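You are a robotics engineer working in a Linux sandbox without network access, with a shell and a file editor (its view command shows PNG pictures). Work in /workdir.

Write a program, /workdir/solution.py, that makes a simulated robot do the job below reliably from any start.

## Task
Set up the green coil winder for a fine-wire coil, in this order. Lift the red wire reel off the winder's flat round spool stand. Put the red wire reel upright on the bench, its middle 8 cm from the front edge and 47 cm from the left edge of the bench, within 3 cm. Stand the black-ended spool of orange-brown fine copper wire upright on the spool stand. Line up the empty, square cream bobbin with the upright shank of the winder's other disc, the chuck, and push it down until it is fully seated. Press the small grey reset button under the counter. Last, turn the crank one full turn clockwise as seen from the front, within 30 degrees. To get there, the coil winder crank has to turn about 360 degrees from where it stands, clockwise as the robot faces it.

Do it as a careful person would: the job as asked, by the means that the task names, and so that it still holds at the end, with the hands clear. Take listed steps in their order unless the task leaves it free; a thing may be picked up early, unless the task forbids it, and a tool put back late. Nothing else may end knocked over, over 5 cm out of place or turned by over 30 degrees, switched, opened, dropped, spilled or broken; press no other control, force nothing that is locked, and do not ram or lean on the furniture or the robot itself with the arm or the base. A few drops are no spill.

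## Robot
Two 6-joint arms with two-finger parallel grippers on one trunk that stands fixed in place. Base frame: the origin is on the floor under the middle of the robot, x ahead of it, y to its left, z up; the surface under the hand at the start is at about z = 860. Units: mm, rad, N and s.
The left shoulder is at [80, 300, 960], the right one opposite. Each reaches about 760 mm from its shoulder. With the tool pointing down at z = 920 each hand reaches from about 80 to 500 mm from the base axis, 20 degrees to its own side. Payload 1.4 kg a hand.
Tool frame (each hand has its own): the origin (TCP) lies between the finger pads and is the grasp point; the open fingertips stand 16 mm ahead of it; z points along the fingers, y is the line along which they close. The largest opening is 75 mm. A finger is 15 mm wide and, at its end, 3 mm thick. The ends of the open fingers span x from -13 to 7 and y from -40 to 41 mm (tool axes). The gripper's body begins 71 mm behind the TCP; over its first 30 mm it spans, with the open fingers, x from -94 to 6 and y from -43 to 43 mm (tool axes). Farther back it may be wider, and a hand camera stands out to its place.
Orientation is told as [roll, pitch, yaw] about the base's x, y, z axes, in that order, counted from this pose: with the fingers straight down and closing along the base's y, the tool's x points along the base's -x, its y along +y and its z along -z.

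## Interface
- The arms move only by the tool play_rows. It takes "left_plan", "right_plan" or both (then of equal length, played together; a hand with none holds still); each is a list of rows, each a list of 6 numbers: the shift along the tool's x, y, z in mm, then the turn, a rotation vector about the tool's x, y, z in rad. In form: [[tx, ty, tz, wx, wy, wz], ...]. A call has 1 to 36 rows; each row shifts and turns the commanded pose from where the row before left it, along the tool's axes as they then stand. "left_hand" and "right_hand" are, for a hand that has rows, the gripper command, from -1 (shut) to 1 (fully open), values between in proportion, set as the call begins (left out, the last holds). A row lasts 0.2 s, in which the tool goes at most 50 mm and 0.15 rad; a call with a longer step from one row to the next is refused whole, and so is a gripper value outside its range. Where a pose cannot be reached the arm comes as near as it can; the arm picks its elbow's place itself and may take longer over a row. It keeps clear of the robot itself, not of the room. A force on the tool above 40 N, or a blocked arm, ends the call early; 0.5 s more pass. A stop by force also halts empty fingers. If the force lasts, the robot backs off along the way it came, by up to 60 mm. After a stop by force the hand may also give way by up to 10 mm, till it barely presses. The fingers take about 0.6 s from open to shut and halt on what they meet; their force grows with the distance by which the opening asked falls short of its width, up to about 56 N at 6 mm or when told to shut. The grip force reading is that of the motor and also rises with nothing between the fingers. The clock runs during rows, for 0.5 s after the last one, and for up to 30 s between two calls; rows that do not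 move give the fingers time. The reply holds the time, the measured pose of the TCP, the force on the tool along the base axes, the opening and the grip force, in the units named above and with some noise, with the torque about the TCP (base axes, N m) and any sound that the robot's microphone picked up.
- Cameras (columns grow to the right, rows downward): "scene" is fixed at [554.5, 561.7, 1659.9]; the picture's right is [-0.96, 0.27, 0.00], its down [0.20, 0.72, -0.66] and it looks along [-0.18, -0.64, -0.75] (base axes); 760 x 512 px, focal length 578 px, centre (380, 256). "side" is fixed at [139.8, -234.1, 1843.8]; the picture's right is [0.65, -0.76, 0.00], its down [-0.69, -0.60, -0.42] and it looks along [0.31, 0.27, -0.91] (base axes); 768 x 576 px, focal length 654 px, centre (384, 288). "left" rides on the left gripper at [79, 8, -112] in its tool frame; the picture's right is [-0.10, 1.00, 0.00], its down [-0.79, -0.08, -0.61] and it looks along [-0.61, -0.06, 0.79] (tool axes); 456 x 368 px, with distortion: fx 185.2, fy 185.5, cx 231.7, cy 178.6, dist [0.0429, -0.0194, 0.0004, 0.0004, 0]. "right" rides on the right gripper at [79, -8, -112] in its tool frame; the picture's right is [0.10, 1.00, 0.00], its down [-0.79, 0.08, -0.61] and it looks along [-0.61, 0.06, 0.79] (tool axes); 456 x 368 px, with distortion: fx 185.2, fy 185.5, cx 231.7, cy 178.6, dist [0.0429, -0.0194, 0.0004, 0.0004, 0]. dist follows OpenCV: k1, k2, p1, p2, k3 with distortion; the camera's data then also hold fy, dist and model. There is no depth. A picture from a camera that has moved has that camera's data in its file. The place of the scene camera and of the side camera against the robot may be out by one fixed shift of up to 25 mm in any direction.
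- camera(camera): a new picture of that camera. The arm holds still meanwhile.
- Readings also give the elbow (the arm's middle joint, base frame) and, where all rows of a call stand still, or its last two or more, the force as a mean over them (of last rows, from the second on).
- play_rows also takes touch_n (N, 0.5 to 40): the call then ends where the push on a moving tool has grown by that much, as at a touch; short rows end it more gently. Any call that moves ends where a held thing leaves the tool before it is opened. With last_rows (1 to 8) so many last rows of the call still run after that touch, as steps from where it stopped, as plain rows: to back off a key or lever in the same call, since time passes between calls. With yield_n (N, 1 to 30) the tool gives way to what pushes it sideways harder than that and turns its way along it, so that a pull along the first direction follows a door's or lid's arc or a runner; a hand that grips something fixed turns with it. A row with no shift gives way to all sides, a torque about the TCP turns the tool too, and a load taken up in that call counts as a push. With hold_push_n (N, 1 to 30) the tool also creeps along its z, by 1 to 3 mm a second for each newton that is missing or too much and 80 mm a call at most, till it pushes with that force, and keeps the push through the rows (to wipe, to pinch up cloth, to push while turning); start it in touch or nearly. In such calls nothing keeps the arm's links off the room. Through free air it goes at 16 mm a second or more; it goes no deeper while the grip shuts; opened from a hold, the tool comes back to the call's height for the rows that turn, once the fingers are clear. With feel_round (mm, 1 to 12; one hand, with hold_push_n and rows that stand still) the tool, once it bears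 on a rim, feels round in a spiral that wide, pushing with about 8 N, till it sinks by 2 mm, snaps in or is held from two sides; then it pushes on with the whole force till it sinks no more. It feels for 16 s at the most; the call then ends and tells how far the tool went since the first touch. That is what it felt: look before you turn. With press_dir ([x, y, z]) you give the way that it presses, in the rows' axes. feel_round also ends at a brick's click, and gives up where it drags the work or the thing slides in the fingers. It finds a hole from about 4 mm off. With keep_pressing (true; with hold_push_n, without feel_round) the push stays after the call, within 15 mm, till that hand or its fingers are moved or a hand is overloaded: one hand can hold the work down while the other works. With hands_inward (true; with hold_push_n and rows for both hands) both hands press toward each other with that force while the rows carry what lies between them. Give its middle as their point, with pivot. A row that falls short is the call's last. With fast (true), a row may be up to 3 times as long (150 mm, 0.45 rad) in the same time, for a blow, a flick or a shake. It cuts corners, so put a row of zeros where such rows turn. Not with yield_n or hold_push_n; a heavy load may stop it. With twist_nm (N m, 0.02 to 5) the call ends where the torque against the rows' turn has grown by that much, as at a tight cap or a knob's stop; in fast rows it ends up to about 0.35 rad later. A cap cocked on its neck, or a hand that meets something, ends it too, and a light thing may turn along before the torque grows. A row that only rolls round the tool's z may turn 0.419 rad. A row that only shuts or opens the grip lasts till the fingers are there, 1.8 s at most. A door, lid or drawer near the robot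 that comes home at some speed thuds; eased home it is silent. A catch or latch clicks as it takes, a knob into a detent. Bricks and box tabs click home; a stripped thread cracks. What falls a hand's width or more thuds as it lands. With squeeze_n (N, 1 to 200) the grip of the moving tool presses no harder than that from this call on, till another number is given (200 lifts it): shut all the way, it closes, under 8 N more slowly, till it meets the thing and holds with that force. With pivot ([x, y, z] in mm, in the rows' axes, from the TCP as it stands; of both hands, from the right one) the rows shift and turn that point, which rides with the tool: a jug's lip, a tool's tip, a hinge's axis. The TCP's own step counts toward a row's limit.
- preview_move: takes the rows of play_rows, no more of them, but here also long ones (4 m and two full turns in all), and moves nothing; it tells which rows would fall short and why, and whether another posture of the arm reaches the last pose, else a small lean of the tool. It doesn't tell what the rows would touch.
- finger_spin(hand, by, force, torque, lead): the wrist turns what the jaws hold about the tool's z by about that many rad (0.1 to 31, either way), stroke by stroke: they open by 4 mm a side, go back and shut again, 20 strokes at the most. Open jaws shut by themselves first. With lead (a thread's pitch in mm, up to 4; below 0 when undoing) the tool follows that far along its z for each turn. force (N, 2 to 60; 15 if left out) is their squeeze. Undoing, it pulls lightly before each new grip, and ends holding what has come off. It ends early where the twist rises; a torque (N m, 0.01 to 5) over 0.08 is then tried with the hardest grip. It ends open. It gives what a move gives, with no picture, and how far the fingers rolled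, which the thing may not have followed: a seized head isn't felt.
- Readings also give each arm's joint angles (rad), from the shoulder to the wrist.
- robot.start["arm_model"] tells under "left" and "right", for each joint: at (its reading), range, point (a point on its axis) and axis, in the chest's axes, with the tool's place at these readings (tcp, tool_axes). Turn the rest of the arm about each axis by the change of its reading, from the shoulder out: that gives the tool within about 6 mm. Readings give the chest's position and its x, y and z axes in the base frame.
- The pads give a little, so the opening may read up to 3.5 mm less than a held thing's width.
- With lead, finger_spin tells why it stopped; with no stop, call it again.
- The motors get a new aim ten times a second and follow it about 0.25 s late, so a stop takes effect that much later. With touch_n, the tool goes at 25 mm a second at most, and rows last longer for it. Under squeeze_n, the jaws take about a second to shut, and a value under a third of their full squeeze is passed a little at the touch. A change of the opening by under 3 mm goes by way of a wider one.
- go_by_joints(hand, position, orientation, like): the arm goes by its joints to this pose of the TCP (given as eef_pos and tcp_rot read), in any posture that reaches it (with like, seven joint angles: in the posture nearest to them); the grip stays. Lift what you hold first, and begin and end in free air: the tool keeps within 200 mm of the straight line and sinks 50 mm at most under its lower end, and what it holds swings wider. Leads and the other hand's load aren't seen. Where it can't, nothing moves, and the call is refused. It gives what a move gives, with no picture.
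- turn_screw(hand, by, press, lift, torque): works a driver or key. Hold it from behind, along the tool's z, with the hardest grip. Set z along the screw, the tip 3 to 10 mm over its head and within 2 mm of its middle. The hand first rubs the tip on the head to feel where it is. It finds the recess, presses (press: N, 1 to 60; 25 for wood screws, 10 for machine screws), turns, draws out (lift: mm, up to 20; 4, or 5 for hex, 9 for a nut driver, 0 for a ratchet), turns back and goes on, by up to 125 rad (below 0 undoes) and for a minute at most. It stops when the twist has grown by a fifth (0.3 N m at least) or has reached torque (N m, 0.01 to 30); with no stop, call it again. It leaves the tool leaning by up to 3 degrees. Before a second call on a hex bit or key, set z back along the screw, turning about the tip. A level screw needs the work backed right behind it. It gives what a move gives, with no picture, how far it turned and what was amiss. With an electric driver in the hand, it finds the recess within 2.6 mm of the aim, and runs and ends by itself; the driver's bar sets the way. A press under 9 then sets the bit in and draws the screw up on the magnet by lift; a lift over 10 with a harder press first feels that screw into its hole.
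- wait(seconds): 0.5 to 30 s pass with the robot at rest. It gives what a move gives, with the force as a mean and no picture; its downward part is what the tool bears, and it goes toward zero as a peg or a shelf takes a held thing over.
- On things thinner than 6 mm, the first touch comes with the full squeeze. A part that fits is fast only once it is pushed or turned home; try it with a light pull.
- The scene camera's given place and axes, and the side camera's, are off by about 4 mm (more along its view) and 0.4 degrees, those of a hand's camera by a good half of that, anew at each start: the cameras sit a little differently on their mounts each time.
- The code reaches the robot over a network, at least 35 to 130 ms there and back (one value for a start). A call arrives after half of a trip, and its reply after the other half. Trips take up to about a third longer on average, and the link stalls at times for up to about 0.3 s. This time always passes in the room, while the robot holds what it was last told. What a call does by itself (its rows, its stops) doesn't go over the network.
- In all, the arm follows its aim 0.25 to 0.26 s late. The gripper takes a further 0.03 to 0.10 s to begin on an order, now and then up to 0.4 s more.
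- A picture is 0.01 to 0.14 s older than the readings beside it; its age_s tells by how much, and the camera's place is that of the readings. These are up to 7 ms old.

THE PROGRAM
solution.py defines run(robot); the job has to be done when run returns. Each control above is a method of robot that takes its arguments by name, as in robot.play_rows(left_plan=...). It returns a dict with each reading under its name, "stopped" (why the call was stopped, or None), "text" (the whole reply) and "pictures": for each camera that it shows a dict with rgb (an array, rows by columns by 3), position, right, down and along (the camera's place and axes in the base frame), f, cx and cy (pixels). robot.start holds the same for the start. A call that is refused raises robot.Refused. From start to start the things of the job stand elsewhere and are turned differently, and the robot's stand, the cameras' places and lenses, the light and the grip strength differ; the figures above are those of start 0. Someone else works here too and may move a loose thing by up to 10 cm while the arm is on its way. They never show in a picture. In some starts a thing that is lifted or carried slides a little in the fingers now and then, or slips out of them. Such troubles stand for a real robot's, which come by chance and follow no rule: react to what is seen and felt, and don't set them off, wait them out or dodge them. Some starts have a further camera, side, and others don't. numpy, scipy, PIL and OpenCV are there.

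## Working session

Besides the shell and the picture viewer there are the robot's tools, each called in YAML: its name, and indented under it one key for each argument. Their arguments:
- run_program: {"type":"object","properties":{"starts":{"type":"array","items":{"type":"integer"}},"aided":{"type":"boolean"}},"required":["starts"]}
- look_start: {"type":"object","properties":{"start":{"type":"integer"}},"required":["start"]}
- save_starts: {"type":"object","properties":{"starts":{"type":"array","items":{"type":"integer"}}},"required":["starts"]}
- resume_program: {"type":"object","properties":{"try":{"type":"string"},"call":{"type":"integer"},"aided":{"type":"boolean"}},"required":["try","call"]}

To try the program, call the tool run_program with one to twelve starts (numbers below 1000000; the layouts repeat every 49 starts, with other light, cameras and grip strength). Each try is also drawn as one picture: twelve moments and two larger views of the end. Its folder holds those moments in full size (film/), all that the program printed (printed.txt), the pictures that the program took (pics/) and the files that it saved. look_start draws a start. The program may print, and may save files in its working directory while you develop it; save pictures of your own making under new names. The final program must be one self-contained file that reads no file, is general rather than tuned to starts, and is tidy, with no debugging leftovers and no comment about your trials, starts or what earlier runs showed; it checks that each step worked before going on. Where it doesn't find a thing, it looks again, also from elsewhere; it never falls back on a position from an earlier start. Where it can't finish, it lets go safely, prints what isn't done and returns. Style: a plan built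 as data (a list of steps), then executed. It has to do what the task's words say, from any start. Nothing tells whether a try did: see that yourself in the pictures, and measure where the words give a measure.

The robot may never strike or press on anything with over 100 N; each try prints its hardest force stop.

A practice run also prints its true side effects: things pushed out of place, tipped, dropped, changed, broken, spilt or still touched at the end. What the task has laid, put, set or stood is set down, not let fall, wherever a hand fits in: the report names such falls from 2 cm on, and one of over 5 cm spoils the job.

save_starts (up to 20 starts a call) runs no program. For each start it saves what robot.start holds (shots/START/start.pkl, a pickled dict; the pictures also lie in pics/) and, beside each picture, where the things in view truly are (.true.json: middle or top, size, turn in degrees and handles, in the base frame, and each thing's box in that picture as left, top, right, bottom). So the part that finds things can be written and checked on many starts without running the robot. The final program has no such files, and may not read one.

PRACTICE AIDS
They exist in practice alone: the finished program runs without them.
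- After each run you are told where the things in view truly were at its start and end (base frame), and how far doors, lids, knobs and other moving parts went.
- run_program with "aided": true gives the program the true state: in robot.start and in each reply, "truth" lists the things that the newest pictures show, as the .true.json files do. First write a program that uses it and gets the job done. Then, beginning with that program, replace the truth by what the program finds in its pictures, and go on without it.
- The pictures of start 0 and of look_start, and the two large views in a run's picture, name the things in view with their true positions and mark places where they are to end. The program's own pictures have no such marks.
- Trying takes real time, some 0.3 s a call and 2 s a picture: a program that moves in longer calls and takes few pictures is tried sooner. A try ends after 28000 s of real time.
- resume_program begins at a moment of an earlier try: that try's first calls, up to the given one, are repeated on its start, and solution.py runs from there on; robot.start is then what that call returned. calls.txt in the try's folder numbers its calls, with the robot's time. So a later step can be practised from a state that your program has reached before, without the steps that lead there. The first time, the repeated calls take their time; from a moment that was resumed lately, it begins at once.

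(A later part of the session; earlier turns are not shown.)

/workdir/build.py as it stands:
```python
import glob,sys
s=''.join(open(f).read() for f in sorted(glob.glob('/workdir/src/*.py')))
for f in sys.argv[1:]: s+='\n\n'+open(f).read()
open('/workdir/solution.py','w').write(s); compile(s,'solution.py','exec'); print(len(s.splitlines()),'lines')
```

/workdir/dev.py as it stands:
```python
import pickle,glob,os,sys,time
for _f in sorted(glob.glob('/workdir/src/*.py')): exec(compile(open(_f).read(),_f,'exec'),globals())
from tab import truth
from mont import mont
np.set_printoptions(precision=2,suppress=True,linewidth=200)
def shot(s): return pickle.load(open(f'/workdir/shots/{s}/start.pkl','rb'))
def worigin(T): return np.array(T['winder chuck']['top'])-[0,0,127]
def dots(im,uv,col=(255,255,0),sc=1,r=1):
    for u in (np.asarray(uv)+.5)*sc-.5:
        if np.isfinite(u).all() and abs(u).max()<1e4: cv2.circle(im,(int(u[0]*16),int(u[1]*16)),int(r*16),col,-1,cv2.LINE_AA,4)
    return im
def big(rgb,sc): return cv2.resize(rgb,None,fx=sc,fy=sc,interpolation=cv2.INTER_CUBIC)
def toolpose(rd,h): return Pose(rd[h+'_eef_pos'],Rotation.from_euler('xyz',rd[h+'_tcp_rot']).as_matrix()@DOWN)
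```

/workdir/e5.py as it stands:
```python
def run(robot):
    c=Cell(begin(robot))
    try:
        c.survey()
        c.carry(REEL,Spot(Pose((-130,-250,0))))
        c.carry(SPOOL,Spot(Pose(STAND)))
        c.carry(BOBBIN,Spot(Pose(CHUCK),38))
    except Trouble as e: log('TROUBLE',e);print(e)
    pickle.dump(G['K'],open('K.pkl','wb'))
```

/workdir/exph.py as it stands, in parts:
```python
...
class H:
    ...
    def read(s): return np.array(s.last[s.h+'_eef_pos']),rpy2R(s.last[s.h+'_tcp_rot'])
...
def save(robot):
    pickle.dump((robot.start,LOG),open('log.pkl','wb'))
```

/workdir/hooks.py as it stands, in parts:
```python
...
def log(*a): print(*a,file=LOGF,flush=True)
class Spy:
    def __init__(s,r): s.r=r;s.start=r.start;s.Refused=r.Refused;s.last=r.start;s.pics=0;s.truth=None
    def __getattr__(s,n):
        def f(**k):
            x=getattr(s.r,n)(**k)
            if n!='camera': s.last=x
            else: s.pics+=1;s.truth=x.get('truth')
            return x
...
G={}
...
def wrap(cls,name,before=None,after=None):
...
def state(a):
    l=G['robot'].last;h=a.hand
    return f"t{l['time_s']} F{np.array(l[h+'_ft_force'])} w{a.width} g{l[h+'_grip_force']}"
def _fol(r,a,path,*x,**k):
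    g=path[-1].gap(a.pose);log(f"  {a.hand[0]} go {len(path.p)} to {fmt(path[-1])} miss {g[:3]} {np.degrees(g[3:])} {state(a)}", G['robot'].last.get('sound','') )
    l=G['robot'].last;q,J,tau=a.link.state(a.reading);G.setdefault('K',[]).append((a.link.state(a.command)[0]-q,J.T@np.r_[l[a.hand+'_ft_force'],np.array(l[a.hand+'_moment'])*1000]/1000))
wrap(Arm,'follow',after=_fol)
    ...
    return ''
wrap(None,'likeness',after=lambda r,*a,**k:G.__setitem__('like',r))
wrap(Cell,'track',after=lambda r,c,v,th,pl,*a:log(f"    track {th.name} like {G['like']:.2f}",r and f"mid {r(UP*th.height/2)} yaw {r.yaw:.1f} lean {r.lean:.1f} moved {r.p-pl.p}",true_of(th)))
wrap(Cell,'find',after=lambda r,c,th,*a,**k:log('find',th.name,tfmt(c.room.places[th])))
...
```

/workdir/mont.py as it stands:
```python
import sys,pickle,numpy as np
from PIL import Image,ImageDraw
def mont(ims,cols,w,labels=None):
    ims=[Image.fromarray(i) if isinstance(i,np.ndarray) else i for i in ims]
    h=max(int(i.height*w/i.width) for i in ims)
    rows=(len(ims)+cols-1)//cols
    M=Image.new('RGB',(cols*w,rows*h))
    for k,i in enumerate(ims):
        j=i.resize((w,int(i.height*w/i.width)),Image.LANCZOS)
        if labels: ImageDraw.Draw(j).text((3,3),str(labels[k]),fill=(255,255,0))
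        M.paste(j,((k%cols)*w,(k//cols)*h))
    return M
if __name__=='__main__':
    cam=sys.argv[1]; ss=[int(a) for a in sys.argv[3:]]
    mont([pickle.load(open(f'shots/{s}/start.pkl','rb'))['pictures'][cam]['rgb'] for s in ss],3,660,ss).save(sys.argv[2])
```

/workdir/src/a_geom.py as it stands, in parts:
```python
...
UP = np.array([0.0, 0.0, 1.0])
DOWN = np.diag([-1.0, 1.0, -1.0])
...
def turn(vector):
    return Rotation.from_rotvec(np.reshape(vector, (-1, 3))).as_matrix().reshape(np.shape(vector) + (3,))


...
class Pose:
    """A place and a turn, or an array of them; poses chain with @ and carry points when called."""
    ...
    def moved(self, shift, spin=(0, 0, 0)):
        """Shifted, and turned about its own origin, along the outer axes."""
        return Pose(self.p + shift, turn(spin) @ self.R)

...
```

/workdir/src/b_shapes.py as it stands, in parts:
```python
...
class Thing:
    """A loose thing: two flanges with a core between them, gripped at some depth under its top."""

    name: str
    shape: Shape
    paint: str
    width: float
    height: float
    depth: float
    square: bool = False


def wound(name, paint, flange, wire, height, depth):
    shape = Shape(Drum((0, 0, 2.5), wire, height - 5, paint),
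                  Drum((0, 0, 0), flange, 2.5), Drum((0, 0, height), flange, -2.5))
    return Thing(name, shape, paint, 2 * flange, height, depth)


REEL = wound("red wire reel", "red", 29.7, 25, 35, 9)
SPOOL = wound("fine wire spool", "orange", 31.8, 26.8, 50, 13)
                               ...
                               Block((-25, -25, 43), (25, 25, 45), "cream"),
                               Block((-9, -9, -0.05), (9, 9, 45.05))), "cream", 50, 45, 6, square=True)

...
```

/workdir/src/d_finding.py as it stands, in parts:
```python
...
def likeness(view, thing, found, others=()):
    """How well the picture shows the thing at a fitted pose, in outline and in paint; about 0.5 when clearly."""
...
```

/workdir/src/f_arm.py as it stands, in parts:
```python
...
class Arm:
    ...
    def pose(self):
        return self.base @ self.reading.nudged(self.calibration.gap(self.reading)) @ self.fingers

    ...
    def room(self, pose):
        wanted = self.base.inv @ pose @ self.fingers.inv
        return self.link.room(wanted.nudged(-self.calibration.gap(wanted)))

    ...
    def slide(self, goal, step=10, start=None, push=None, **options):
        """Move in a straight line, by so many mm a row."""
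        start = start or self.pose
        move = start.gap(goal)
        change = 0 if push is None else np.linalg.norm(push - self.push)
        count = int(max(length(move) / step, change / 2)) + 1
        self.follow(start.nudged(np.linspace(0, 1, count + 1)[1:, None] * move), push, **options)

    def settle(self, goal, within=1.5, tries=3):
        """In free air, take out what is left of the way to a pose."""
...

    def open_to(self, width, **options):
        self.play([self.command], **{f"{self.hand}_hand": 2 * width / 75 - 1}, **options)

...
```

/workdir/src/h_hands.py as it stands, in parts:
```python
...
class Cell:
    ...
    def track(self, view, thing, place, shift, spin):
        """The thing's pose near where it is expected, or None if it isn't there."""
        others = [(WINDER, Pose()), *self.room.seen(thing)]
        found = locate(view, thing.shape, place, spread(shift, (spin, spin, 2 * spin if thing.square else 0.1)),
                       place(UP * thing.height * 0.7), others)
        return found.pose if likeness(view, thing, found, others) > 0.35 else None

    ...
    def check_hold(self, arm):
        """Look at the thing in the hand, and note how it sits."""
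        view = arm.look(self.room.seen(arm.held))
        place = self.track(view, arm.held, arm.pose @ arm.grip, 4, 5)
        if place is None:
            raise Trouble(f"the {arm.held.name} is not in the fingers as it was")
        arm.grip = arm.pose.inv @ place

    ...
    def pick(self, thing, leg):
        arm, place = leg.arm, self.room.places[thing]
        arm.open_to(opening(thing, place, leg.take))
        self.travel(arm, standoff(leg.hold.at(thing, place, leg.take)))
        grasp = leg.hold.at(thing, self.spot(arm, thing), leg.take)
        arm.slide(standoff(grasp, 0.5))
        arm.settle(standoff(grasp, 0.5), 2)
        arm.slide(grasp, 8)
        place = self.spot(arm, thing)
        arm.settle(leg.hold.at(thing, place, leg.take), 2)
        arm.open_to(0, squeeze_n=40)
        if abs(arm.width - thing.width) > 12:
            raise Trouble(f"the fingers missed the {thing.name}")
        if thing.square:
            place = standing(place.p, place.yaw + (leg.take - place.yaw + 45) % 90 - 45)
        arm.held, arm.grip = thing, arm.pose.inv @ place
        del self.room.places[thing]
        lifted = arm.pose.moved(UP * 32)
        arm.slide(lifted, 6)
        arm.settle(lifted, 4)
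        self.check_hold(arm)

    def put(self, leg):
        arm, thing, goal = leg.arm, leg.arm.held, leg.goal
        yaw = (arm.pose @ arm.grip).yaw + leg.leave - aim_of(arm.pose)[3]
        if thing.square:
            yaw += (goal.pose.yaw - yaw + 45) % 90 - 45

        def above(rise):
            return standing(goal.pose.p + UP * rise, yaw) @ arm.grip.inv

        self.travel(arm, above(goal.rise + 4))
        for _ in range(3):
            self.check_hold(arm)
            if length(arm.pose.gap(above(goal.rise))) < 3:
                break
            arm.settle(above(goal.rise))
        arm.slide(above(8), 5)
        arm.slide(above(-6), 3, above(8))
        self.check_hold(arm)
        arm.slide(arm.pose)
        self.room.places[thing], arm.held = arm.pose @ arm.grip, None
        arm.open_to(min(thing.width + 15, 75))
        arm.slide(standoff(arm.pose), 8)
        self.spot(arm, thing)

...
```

run_program:
  starts: [0]
  aided: true

```text
start 0: the program ran to its end; ended at 141 s after 72 calls; force stops 0; side effects: none; picture: runs/008_start0/film.png
truly, at the start (base frame, mm): insulated wire reel middle [579.0, -107.0, 1001.0], turned 52.0 degrees; fine copper wire spool middle [438.0, 88.0, 885.0], turned 95.0 degrees; winder spool stand top [610.0, -105.0, 984.0], turned -90.0 degrees; coil bobbin middle [586.0, 211.0, 882.0], turned -95.0 degrees; winder chuck top [590.0, 30.0, 987.0], turned -90.0 degrees; coil winder reset button middle [507.0, 35.0, 898.0], slid to -0.0 (shut 0.0, open 3.0); coil winder crank middle [475.0, -90.0, 899.0], turned to -0.0 degrees (shut 0.0, open 360.0); new field coil middle [532.0, -420.0, 876.0], turned -90.0 degrees; winding bench left drawer middle [584.0, -250.0, 743.0], slid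 to 0.0 (shut 0.0, open 386.0); varnish tin middle [692.0, -420.0, 890.0], turned -90.0 degrees; varnish brush middle [632.0, -530.0, 867.0], turned -170.0 degrees; coil winder spindle middle [590.0, 30.0, 986.0], turned to 0.0 degrees (shut 0.0, open 360.0)
truly, at the end (base frame, mm): insulated wire reel middle [467.0, -216.0, 877.0], turned 15.0 degrees; fine copper wire spool middle [611.0, -106.0, 1009.0], turned 79.0 degrees; winder spool stand top [610.0, -105.0, 984.0], turned -90.0 degrees; coil bobbin middle [586.0, 211.0, 882.0], turned -95.0 degrees; winder chuck top [590.0, 30.0, 987.0], turned -90.0 degrees; coil winder reset button middle [507.0, 35.0, 898.0], slid to -0.0 (shut 0.0, open 3.0); coil winder crank middle [475.0, -90.0, 899.0], turned to -0.0 degrees (shut 0.0, open 360.0); coil winder spindle middle [590.0, 30.0, 986.0], turned to 0.0 degrees (shut 0.0, open 360.0); new field coil middle [532.0, -420.0, 876.0], turned -90.0 degrees; winding bench left drawer middle [584.0, -250.0, 743.0], slid to 0.0 (shut 0.0, open 386.0); varnish brush middle [632.0, -530.0, 867.0], turned -170.0 degrees
truly, parts that move: coil winder reset button slides from 0 (shut) to 3 (open) mm: -0 at the start, -0 to -0 on the way, -0 at the end; coil winder crank turns from 0 (shut) to 360 (open) degrees: -0 at the start, -0 to -0 on the way, -0 at the end; winding bench left drawer slides from 0 (shut) to 386 (open) mm: 0 at the start, 0 to 0 on the way, 0 at the end; coil winder spindle turns from 0 (shut) to 360 (open) degrees: 0 at the start, 0 to 0 on the way, 0 at the end
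the bobbin is not where it was
```

```bash
cd /workdir; cut -c1-210 runs/008_start0/log.txt; ls runs/008_start0/pics | head -50 | tr '\n' ' '
```

```text
  l go 6 to [398.5 303.1 986.4   0.    0.4   0.5] miss [-0.2 -0.5 -1.8] [ 0.   0.2 -0.1] t2.1 F[-3.   0.6 -1.3] w74.8 g0.1 
  l go 8 to [ 270.2  340.1 1060.   -30.    45.     0. ] miss [-1.7  0.7 -1.8] [0.1 0.2 0.1] t4.5 F[1.1 0.5 1.4] w74.8 g0.0 
  r go 6 to [ 397.7 -302.7  984.9   -0.     0.3   -0.4] miss [-1.1 -0.2 -1. ] [0.  0.5 0. ] t6.6 F[-2.8  0.1 -2.6] w75.2 g0.0 
  r go 8 to [ 270.2 -339.9 1060.    30.    45.    -0. ] miss [-0.3  0.3 -0.2] [-0.5  0.1 -0.2] t9.0 F[0.2 0.6 0.6] w75.2 g0.0 
  l look#3 aligned True fix [-4.6 -6.  -2.1] [ 1.4  1.  -1.5] doubt 9.4
  r look#4 aligned True fix [ 1.8 -7.3 -0.1] [0.6 0.  0.5] doubt 8.0
find red wire reel [ -11.2 -139.   123.8] yaw -0.0 lean 0.4
find fine wire spool [-150.    56.2    0.5] yaw 0.0 lean 0.2
find bobbin [ -2.4 183.3   0.7] yaw 84.8 lean 0.6
LEG red wire reel right Hold(tilt=np.float64(55.0), short=np.float64(0.0), high=np.float64(0.0)) take 45 leave 8 cost 0.7 to [-130. -250.    0.]
  r open_to 74 t31.1 F[1.1 1.5 1.5] w75.2 g0.1
  r go 11 to [-135.3 -237.5  196.2   40.1   51.8    0.1] miss [ 0.3  0.9 -0.9] [ 0.1  0.4 -0.1] t35.5 F[-3.5 -0.8 -1.7] w75.2 g0.0 
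  r look#5 aligned True fix [ 3.5  1.5 11.7] [-1.4  0.1 -0.6] doubt 1.8
  r go 6 to [ -46.  -173.9  199.2   45.    55.     0. ] miss [-0.3 -0.7 -0.8] [-0.   0.2 -0.3] t39.8 F[-4.3 -0.6 -1.8] w75.2 g0.1 
  r look#6 aligned True fix [ 0.2  1.2 -1. ] [-0.3  0.1  0.1] doubt 1.1
    track red wire reel like 0.73 mid [  -8.  -134.8  141.3] yaw 0.0 lean 0.1 moved [3.3 4.1 0. ] TRUE mid [ -11. -137.  141.] yaw 52.0 tilt 0
  r go 4 to [ -25.3 -152.2  174.5   45.    55.     0. ] miss [-1.3 -0.6 -0.7] [-0.   0.2 -0. ] t42.5 F[-5.6 -0.7 -0.9] w75.2 g0.0 
  r go 5 to [  -8.  -134.8  149.8   45.    55.     0. ] miss [-1.8  0.7 -0.4] [-0.   0.1  0.1] t44.2 F[-4.2 -1.8 -1. ] w75.2 g0.1 
  r look#7 aligned True fix [ 0.3  0.1 -1.4] [-0.   0.2  0. ] doubt 0.8
    track red wire reel like 0.71 mid [  -9.3 -136.   141.6] yaw 0.0 lean 0.2 moved [-1.3 -1.2  0.3] TRUE mid [ -11. -137.  141.] yaw 52.0 tilt 0
  r go 1 to [  -9.3 -136.   150.1   45.    55.     0. ] miss [ 2.   0.4 -2.1] [-0.1 -0.2 -0. ] t46.4 F[2.5 1.2 1.6] w75.2 g0.0 
  r go 1 to [  -9.3 -136.   150.1   45.    55.     0. ] miss [-1.  -0.6 -3.6] [-0.2  0.6 -0. ] t47.3 F[ 4.   1.3 -0.5] w75.2 g0.0 
  r go 1 to [  -9.3 -136.   150.1   45.    55.     0. ] miss [-1.4  0.2 -1.6] [-0.   0.5 -0.1] t48.4 F[ 7.5  2.  -0.3] w75.2 g0.1 
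  r open_to 0 t50.3 F[4.2 0.8 0.3] w58.6 g33.3
  r go 6 to [  -9.6 -135.9  184.    44.9   55.2   -0.1] miss [ -4.9  -1.6 -10.2] [-0.4  2.1 -0.1] t52.3 F[-7.  -1.5 -4.7] w58.6 g33.6 
  r go 2 to [  -9.6 -135.9  184.    44.9   55.2   -0.1] miss [-0.5  0.2  0.7] [-0.3  0.2  0.1] t53.5 F[-2.7 -1.8 -4.5] w58.6 g33.8 
  r look#8 aligned True fix [-0.3  0.4 -1. ] [-0.1  0.   0. ] doubt 0.9
    track red wire reel like 0.67 mid [ -10.8 -135.2  174.3] yaw 0.1 lean 0.8 moved [-0.7  0.2  1. ] TRUE mid [ -13. -137.  174.] yaw 52.0 tilt 0
  r go 14 to [-129.8 -250.4   58.9    7.5   55.1    0.4] miss [-0.7 -0.7 -6.4] [0.2 0.8 0.5] t60.0 F[1.4 0.1 0.5] w58.6 g33.7 
  r look#9 aligned True fix [-5.  -2.1  1. ] [ 0.4 -0.2  0.2] doubt 2.0
    track red wire reel like 0.67 mid [-136.4 -252.6   44.2] yaw -36.7 lean 0.8 moved [-0.5  0.2  0.1] TRUE mid [-136. -252.   43.] yaw 16.0 tilt 1
  r go 1 to [-129.1 -250.5   54.8    7.5   54.7    0.2] miss [-1.5 -1.1 -1.9] [-0.3  0.3 -0.2] t61.9 F[-3.5 -2.1 -3.2] w58.6 g33.9 
  r go 1 to [-129.1 -250.5   54.8    7.5   54.7    0.2] miss [3.4 1.4 3.5] [ 0.1 -0.4 -0.1] t62.9 F[-2.2 -0.9 -0.6] w58.6 g33.8 
  r go 1 to [-129.1 -250.5   54.8    7.5   54.7    0.2] miss [ 0.9 -0.1 -0.3] [ 0.1 -0.1  0.2] t63.9 F[ 1.2  1.  -3.3] w58.6 g33.6 
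  r look#10 aligned True fix [-1.1  0.4 -0.7] [-0.  0.  0.] doubt 1.6
    track red wire reel like 0.63 mid [-130.3 -249.6   44.5] yaw -37.2 lean 0.1 moved [-0.2 -0.  -0.1] TRUE mid [-129. -248.   43.] yaw 15.0 tilt 0
  r go 4 to [-128.9 -250.5   34.8    7.5   54.9    0.4] miss [1.3 0.9 0. ] [-0.1  0.3 -0.1] t66.6 F[0.3 0.2 0.2] w58.6 g33.9 
  r go 5 to [-128.9 -250.5   20.8    7.5   54.9    0.4] miss [6.3 2.1 6.8] [ 0.2 -1.6 -0. ] t68.4 F[-1.3 -0.7  1.1] w58.6 g33.5 
  r look#11 aligned True fix [-0.3 -0.  -0. ] [ 0.1 -0.1  0.1] doubt 1.7
    track red wire reel like 0.68 mid [-123.6 -248.3   18.7] yaw -37.3 lean 1.9 moved [ 0.2 -0.4  0.5] TRUE mid [-122. -246.   18.] yaw 15.0 tilt 1
  r go 1 to [-123.  -248.4   27.6    7.6   56.5    0.5] miss [0.5 0.4 0.9] [-0.1 -0.1 -0. ] t70.4 F[-2.4 -0.1  0.2] w58.6 g33.0 
  r open_to 74 t71.3 F[-2.1  0.3  0.2] w74.8 g0.0
  r go 9 to [-167.8 -254.5   80.6    7.6   58.2    0.5] miss [10.   2.  13.7] [ 0.7 -3.8 -0. ] t74.0 F[ 3.4 -0.2  0.9] w74.8 g0.1 
  r look#12 aligned True fix [-0.2 -1.2 -0.5] [ 0.   0.  -0.1] doubt 1.6
    track red wire reel like 0.66 mid [-122.8 -247.8   18.4] yaw -37.3 lean 0.2 moved [-0.3 -0.2 -1.1] TRUE mid [-123. -246.   17.] yaw 15.0 tilt 0
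LEG fine wire spool right Hold(tilt=np.float64(55.0), short=np.float64(0.0), high=np.float64(0.0)) take 22 leave 8 cost 0.0 to [  20. -135.  124.]
  r open_to 75 t78.1 F[ 2.7  0.1 -0.4] w74.8 g0.0
  r go 15 to [-195.4   37.2   87.    22.5   55.     0. ] miss [ 8.7  3.7 15.1] [ 0.8 -3.3 -0.2] t83.2 F[0.9 1.2 0.2] w74.8 g0.1 
  r look#13 aligned True fix [-1.9  0.1 -1. ] [-0.1  0.1  0.2] doubt 1.6
    track fine wire spool like 0.76 mid [-150.8   60.2   26.2] yaw -0.0 lean 0.9 moved [-1.3  4.1  0.6] TRUE mid [-152.   58.   25.] yaw 95.0 tilt 0
  r go 5 to [-173.3   50.8   62.9   22.5   55.     0. ] miss [10.   4.3 17.5] [ 0.7 -3.7  0.1] t85.8 F[-3.7 -2.  -0.6] w74.8 g0.1 
  r go 3 to [-173.3   50.8   62.9   22.5   55.     0. ] miss [-0.4 -2.1 -2.7] [-0.2  0.4  0. ] t87.2 F[-0.2 -0.5 -0.1] w74.8 g0.1 
  r go 1 to [-173.3   50.8   62.9   22.5   55.     0. ] miss [-0.9  0.1 -0.8] [0.  0.2 0.1] t88.2 F[-1.1 -2.2 -0.4] w74.8 g0.1 
  r go 5 to [-150.6   60.2   38.2   22.5   55.     0. ] miss [-0.3 -0.1  2.4] [-0.1  0.  -0.3] t90.0 F[-3.2 -3.5 -0.2] w74.8 g0.1 
  r look#14 aligned True fix [-0.4 -0.1 -0.2] [ 0.  -0.   0.1] doubt 1.5
    track fine wire spool like 0.68 mid [-151.5   57.6   26.9] yaw 0.0 lean 1.0 moved [ 0.  -2.4  0.8] TRUE mid [-152.   58.   25.] yaw 95.0 tilt 0
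  r go 1 to [-151.7   57.5   38.9   22.5   55.     0. ] miss [ 0.4  0.7 -1.3] [-0.   0.2 -0. ] t92.0 F[ 2.2  2.9 -0.1] w74.8 g0.0 
  r open_to 0 t93.2 F[ 1.4  2.4 -0.3] w61.9 g37.1
  r go 6 to [-151.    58.1   69.3   22.6   54.9   -0.2] miss [ -5.5  -6.1 -21.5] [-2.6  2.3  0.5] t95.2 F[ 0.3 -0.3 -5.5] w61.9 g36.3 
  r go 3 to [-151.    58.1   69.3   22.6   54.9   -0.2] miss [-1.5  0.2  1.4] [0.2 0.1 0.1] t96.6 F[ 1.   0.2 -3.7] w61.9 g37.0 
  r look#15 aligned True fix [-0.9  0.  -1.5] [ 0.   0.1 -0. ] doubt 1.3
    track fine wire spool like 0.60 mid [-153.8   57.8   59.9] yaw 0.1 lean 2.1 moved [-0.2  0.5  1.1] TRUE mid [-153.   58.   57.] yaw 95.0 tilt 0
  r go 16 to [  20.4 -134.3  190.3    7.5   54.4   -1.9] miss [-4.4 -2.4  2.1] [ 1.9  0.6 -0.1] t103.3 F[-0.9 -0.9 -1.4] w61.9 g37.1 
  r look#16 aligned True fix [-2.   2.7  1.1] [ 0.1 -0.4  0.1] doubt 1.0
    track fine wire spool like 0.71 mid [  14.7 -133.2  183.8] yaw -15.1 lean 1.8 moved [ 0.4  0.5 -0.4] TRUE mid [  14. -133.  184.] yaw 79.0 tilt 1
  r go 1 to [  19.  -135.8  186.6    7.5   56.2   -0.4] miss [ -1.9   0.4 -10.7] [-0.6  1.5 -0.2] t105.5 F[ 5.7  2.2 -1.3] w61.9 g36.7 
  r go 2 to [  19.  -135.8  186.6    7.5   56.2   -0.4] miss [0.8 0.3 4.1] [ 0.2 -0.9  0.2] t106.7 F[ 2.3  1.7 -2.1] w61.9 g37.7 
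  r go 1 to [  19.  -135.8  186.6    7.5   56.2   -0.4] miss [-0.6 -0.8  2.1] [ 0.3 -0.2  0. ] t107.8 F[-3.8 -1.3 -4.1] w61.9 g37.2 
  r look#17 aligned True fix [-0.3  0.3 -1. ] [ 0.  0. -0.] doubt 0.9
    track fine wire spool like 0.69 mid [  19.6 -135.6  178.1] yaw -15.1 lean 0.5 moved [ 0.4 -0.1 -0. ] TRUE mid [  18. -135.  178.] yaw 80.0 tilt 1
  r go 5 to [  18.6 -135.5  166.6    7.5   56.3   -0.6] miss [-0.8  0.1 -1.2] [-0.1  0.5 -0. ] t110.8 F[ 5.5  2.  -0.4] w61.9 g37.3 
  r go 5 to [  18.6 -135.5  152.6    7.5   56.3   -0.6] miss [2.8 0.8 7.6] [ 0.4 -0.9 -0.1] t112.7 F[6.2 3.1 1.3] w61.9 g36.7 
  r look#18 aligned True fix [ 0.5 -0.3 -0.1] [-0.3 -0.  -0. ] doubt 0.8
    track fine wire spool like 0.75 mid [  21.6 -134.8  151. ] yaw -15.2 lean 2.8 moved [-1.1 -0.   0.6] TRUE mid [  21. -135.  150.] yaw 79.0 tilt 2
  r go 1 to [  21.9 -135.1  160.1    7.4   57.3   -0.6] miss [0.3 0.3 0.8] [-0.1 -0.  -0.2] t114.8 F[6.1 2.7 0.1] w61.9 g37.0 
  r open_to 75 t115.8 F[6.  2.4 0.6] w74.9 g0.0
  r go 9 to [ -25.4 -140.4  215.2    7.4   59.2   -0.2] miss [ 3.2  0.8 19.5] [ 1.4 -3.5 -0.2] t118.4 F[4.3 2.  1.4] w74.9 g0.0 
  r look#19 aligned True fix [-0.6 -0.9  0.1] [ 0.1 -0.2 -0.1] doubt 1.1
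    track fine wire spool like 0.80 mid [  23.4 -135.2  149.3] yaw -15.4 lean 0.2 moved [ 0.4 -1.  -2.6] TRUE mid [  21. -136.  149.] yaw 79.0 tilt 0
LEG bobbin left Hold(tilt=np.float64(60.0), short=np.float64(0.0), high=np.float64(0.0)) take -5 leave 0 cost 1.4 to [  0.   0. 127.]
  l open_to 65 t121.6 F[-0.9 -1.6 -1.4] w64.8 g0.0
  r go 19 to [-327.8 -367.   190.1   29.3   45.    -0. ] miss [ 4.5  0.9 -5.9] [ 1.3 -3.1 -0.5] t127.5 F[ 0.6  2.3 -2.4] w74.9 g0.0 
  l go 10 to [-147.8  228.7  119.1  -14.5   54.2    0.2] miss [ 0.8  0.5 -1.2] [0.  0.4 0.1] t131.8 F[-4.1  1.3 -1.4] w64.8 g0.0 
  l look#20 aligned True fix [2.2 5.4 1.6] [2.4 0.4 0.4] doubt 3.0
  l go 6 to [-54.4 187.7  84.7  -5.2  60.    0. ] miss [-0.6 -0.5 -1.1] [-0.2  0.1 -0.1] t136.0 F[-3.   1.6 -0.1] w64.8 g0.0 
  l look#21 aligned True fix [-1.1  0.2  2.7] [-0.  -0.   0.1] doubt 1.6
    track bobbin like 0.38 mid [ -4.2 183.2  23.3] yaw 84.9 lean 1.2 moved [-1.4 -0.1  0.1] TRUE mid [ -4. 181.  22.] yaw -95.0 tilt 0
  l go 4 to [-30.5 185.6  62.3  -5.2  60.    0. ] miss [-2.   0.7  0.3] [-0.2  0.2  0.2] t138.5 F[-3.   0.2  0.2] w64.8 g0.1 
  l go 1 to [-30.5 185.6  62.3  -5.2  60.    0. ] miss [ 1.3 -0.8  1.3] [ 0.  -0.3 -0.3] t139.5 F[-4.7  0.4 -0.2] w64.8 g0.1 
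  l go 5 to [ -4.6 183.2  39.8  -5.2  60.    0. ] miss [ 2.5 -2.2  0.4] [ 0.  -0.2 -0.2] t141.3 F[-4.1  0.   0.4] w64.8 g0.1 
  l look#22 aligned False fix [-0.6  0.2  0.3] [-0.  0.  0.] doubt 2.8
    track bobbin like 0.13 None TRUE mid [ -4. 181.  22.] yaw -95.0 tilt 0
TROUBLE the bobbin is not where it was
000_left.json 000_left.png 000_right.json 000_right.png 000_scene.json 000_scene.png 000_side.json 000_side.png 006_scene.json 006_scene.png 007_side.json 007_side.png 008_left.json 008_left.png 009_right.json 009_right.png 013_right.json 013_right.png 016_right.json 016_right.png 019_right.json 019_right.png 028_right.json 028_right.png 031_right.json 031_right.png 035_right.json 035_right.png 039_right.json 039_right.png 044_right.json 044_right.png 048_right.json 048_right.png 054_right.json 054_right.png 060_right.json 060_right.png 063_right.json 063_right.png 067_right.json 067_right.png 071_right.json 071_right.png 076_right.json 076_right.png 081_left.json 081_left.png 084_left.json 084_left.png 
```

```bash
cd /workdir
cat > pm.py <<'E'
import sys
from mont import mont
from PIL import Image
d=sys.argv[1];cols=int(sys.argv[2]);w=int(sys.argv[3])
import glob
fs=sorted(f for f in glob.glob(f'runs/{d}/pics/*.png') if not f.split('/')[-1].startswith('000'))
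ims=[];lab=[]
for k in sys.argv[4:]:
    f=fs[int(k)-1];im=Image.open(f).convert('RGB')
    if 'left' in f or 'right' in f: im=im.rotate(180)
    ims.append(im);lab.append(f'#{k} '+f.split('/')[-1])
mont(ims,cols,w,lab).save('v/a.png')
E
python pm.py 008_start0 3 520 3 7 9 16 21 22; python - <<'E'
from dev import *
K=pickle.load(open('runs/008_start0/K.pkl','rb'));d=np.array([k[0] for k in K]);t=np.array([k[1] for k in K])
for j in range(6): print(j,np.polyfit(d[:,j],t[:,j],1),np.corrcoef(d[:,j],t[:,j])[0,1],np.degrees(d[:,j]).std())
E
```

```text
0 [0.28 0.05] 0.004515474055428601 0.28266805542927936
1 [-12.     0.54] -0.2208340077351263 0.7818761820632465
2 [-35.68   0.46] -0.5223309174501641 0.9436180611345976
3 [-6.17  0.25] -0.17472937238774666 1.2532699676744827
4 [-0.64  0.03] -0.049531395458848965 0.6465056783001256
5 [-1.44  0.01] -0.2064154972756295 0.6222706984546003
```

View /workdir/v/a.png

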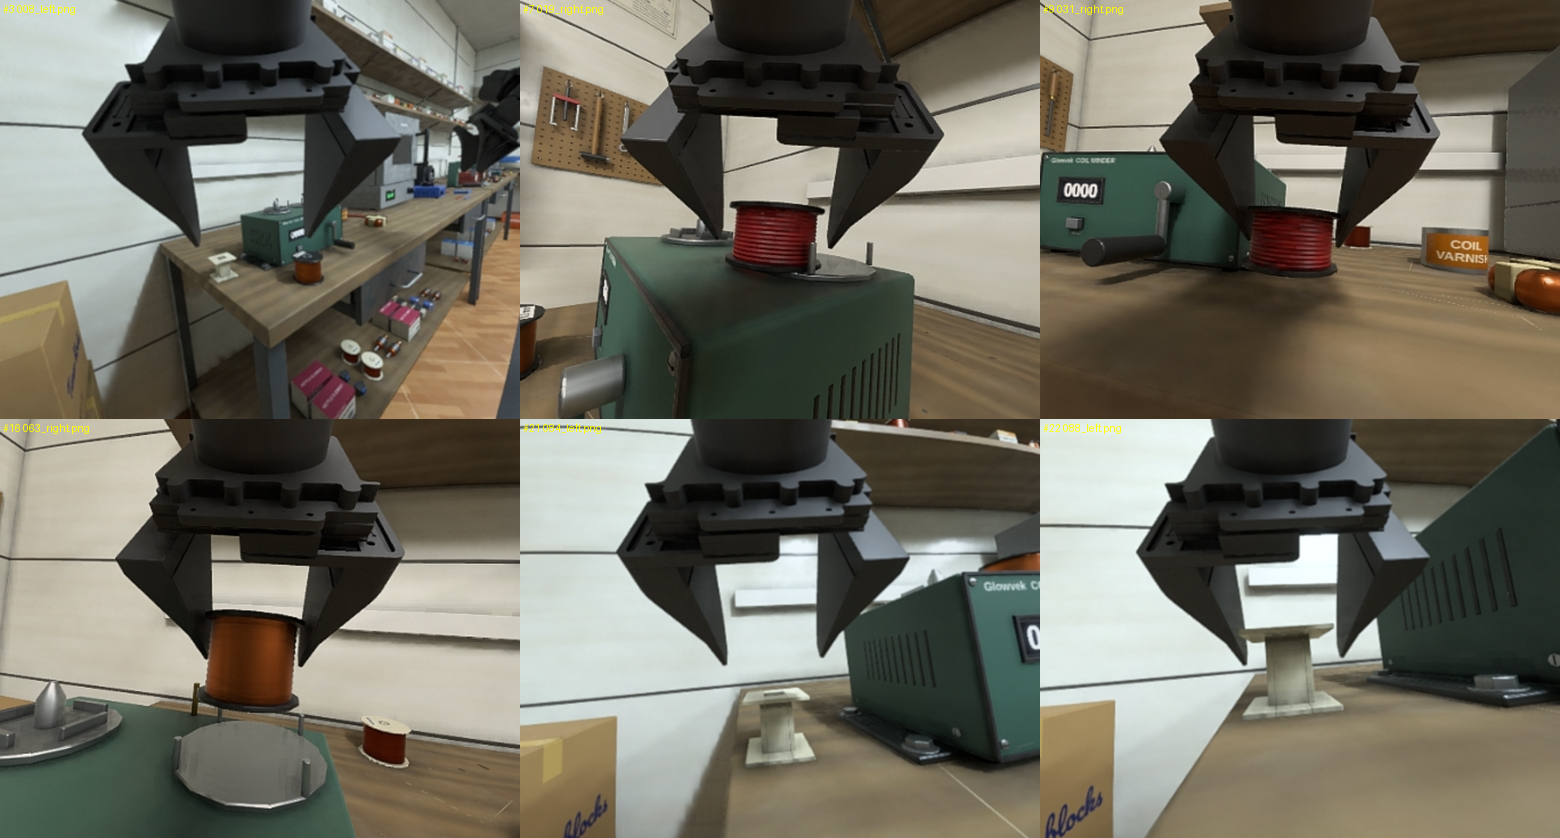

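```bash
cd /workdir; python - <<'E'
p='hooks.py';s=open(p).read()
s=s.replace("s.pics=0;s.truth=None\n","s.pics=0;s.truth=None;s.cmd={h:Pose(r.start[h+'_eef_pos'],Rotation.from_euler('xyz',r.start[h+'_tcp_rot']).as_matrix()@DOWN) for h in('left','right')}\n")
s=s.replace("            if n!='camera': s.last=x\n","""            for h in s.cmd:
                for row in k.get(h+'_plan',[]): s.cmd[h]=s.cmd[h]@Pose(row[:3],turn(row[3:]))
            if n!='camera': s.last=x
""")
s=s.replace("a.link.state(a.command)[0]-q","a.link.state(G['robot'].cmd[a.hand])[0]-q")
s=s.replace("wrap(None,'likeness',after=lambda r,*a,**k:G.__setitem__('like',r))","""wrap(None,'locate',after=lambda r,*a,**k:G.__setitem__('fit',r))
VIEWS=[]
def _keep(c,v,th,pl,*a): VIEWS.append((v.rgb.astype(np.uint8),v.free>0,v.pose.p,v.pose.R,v.focal,v.centre,v.lens,th.name,pl.p,pl.R,a,[(t.name,p.p,p.R) for t,p in c.room.places.items()]))
wrap(Cell,'track',before=_keep)""").replace("like {G['like']:.2f}","sup {G['fit'].support:.2f} n {G['fit'].count}")
open(p,'w').write(s)
p='src/b_shapes.py';s=open(p).read()
s=s.replace("    depth: float\n","    depth: float\n    weight: float\n").replace("height, depth):","height, depth, weight):").replace("height, depth)","height, depth, weight)").replace("25, 35, 9)","25, 35, 9, 2.0)").replace("50, 13)","50, 13, 4.0)").replace("45, 6, square","45, 6, 0.2, square")
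open(p,'w').write(s)
p='src/h_hands.py';s=open(p).read()
s=s.replace("return found.pose if likeness(view, thing, found, others) > 0.35 else None","return found.pose if found.support > 0.35 and found.count > 25 else None")
s=s.replace('''        lifted = arm.pose.moved(UP * 32)
        arm.slide(lifted, 6)
        arm.settle(lifted, 4)
''','''        gripped = arm.pose
        arm.slide(gripped, push=UP * thing.weight)
        arm.slide(gripped.moved(UP * 32), 6, gripped)
        arm.weigh(gripped.moved(UP * 32))
''')
s=s.replace('''        arm.slide(above(-6), 3, above(8))
        self.check_hold(arm)
        arm.slide(arm.pose)
''','''        arm.slide(above(-1), 3, above(8))
        arm.slide(above(-1), start=above(-1), push=-UP * 1.0)
        self.check_hold(arm)
        arm.slide(arm.pose, push=0 * UP)
''')
open(p,'w').write(s)
p='src/f_arm.py';s=open(p).read()
s=s.replace('''    def open_to(''','''    def weigh(self, goal):
        """Take the sag below a pose for load, and bear it."""
        rise = self.link.state(self.reading)[1][2]
        self.slide(goal, start=goal, push=self.push + UP * (goal.p - self.pose.p)[2] / (rise ** 2 / self.STIFFNESS).sum())

    def open_to(''')
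open(p,'w').write(s)
p='e5.py';s=open(p).read()
s+="    pickle.dump(VIEWS,open('views.pkl','wb'))\n"
open(p,'w').write(s)
E
python build.py hooks.py e5.py
```

```text
1177 lines
```

run_program:
  starts: [0]
  aided: true

```text
start 0: the program ran to its end; ended at 196 s after 111 calls; force stops 0; side effects: none; picture: runs/009_start0/film.png
truly, at the start (base frame, mm): insulated wire reel middle [579.0, -107.0, 1001.0], turned 52.0 degrees; fine copper wire spool middle [438.0, 88.0, 885.0], turned 95.0 degrees; winder spool stand top [610.0, -105.0, 984.0], turned -90.0 degrees; coil bobbin middle [586.0, 211.0, 882.0], turned -95.0 degrees; winder chuck top [590.0, 30.0, 987.0], turned -90.0 degrees; coil winder reset button middle [507.0, 35.0, 898.0], slid to -0.0 (shut 0.0, open 3.0); coil winder crank middle [475.0, -90.0, 899.0], turned to -0.0 degrees (shut 0.0, open 360.0); new field coil middle [532.0, -420.0, 876.0], turned -90.0 degrees; winding bench left drawer middle [584.0, -250.0, 743.0], slid to 0.0 (shut 0.0, open 386.0); varnish tin middle [692.0, -420.0, 890.0], turned -90.0 degrees; varnish brush middle [632.0, -530.0, 867.0], turned -170.0 degrees; coil winder spindle middle [590.0, 30.0, 986.0], turned to 0.0 degrees (shut 0.0, open 360.0)
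truly, at the end (base frame, mm): insulated wire reel middle [466.0, -221.0, 877.0], turned 16.0 degrees; fine copper wire spool middle [613.0, -104.0, 1009.0], turned 80.0 degrees; winder spool stand top [610.0, -105.0, 984.0], turned -90.0 degrees; coil bobbin middle [589.0, 30.0, 1009.0], turned -91.0 degrees; winder chuck top [590.0, 30.0, 987.0], turned -91.0 degrees; coil winder reset button middle [507.0, 35.0, 898.0], slid to -0.0 (shut 0.0, open 3.0); coil winder crank middle [475.0, -90.0, 899.0], turned to -0.1 degrees (shut 0.0, open 360.0); coil winder spindle middle [590.0, 30.0, 986.0], turned to -0.5 degrees (shut 0.0, open 360.0); new field coil middle [532.0, -420.0, 876.0], turned -90.0 degrees; varnish brush middle [632.0, -530.0, 867.0], turned -170.0 degrees; winding bench left drawer middle [584.0, -250.0, 743.0], slid to 0.0 (shut 0.0, open 386.0)
truly, parts that move: coil winder reset button slides from 0 (shut) to 3 (open) mm: -0 at the start, -0 to -0 on the way, -0 at the end; coil winder crank turns from 0 (shut) to 360 (open) degrees: -0 at the start, -0.1 to -0 on the way, -0.1 at the end; winding bench left drawer slides from 0 (shut) to 386 (open) mm: 0 at the start, 0 to 0 on the way, 0 at the end; coil winder spindle turns from 0 (shut) to 360 (open) degrees: 0 at the start, -0.5 to 0 on the way, -0.5 at the end
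```

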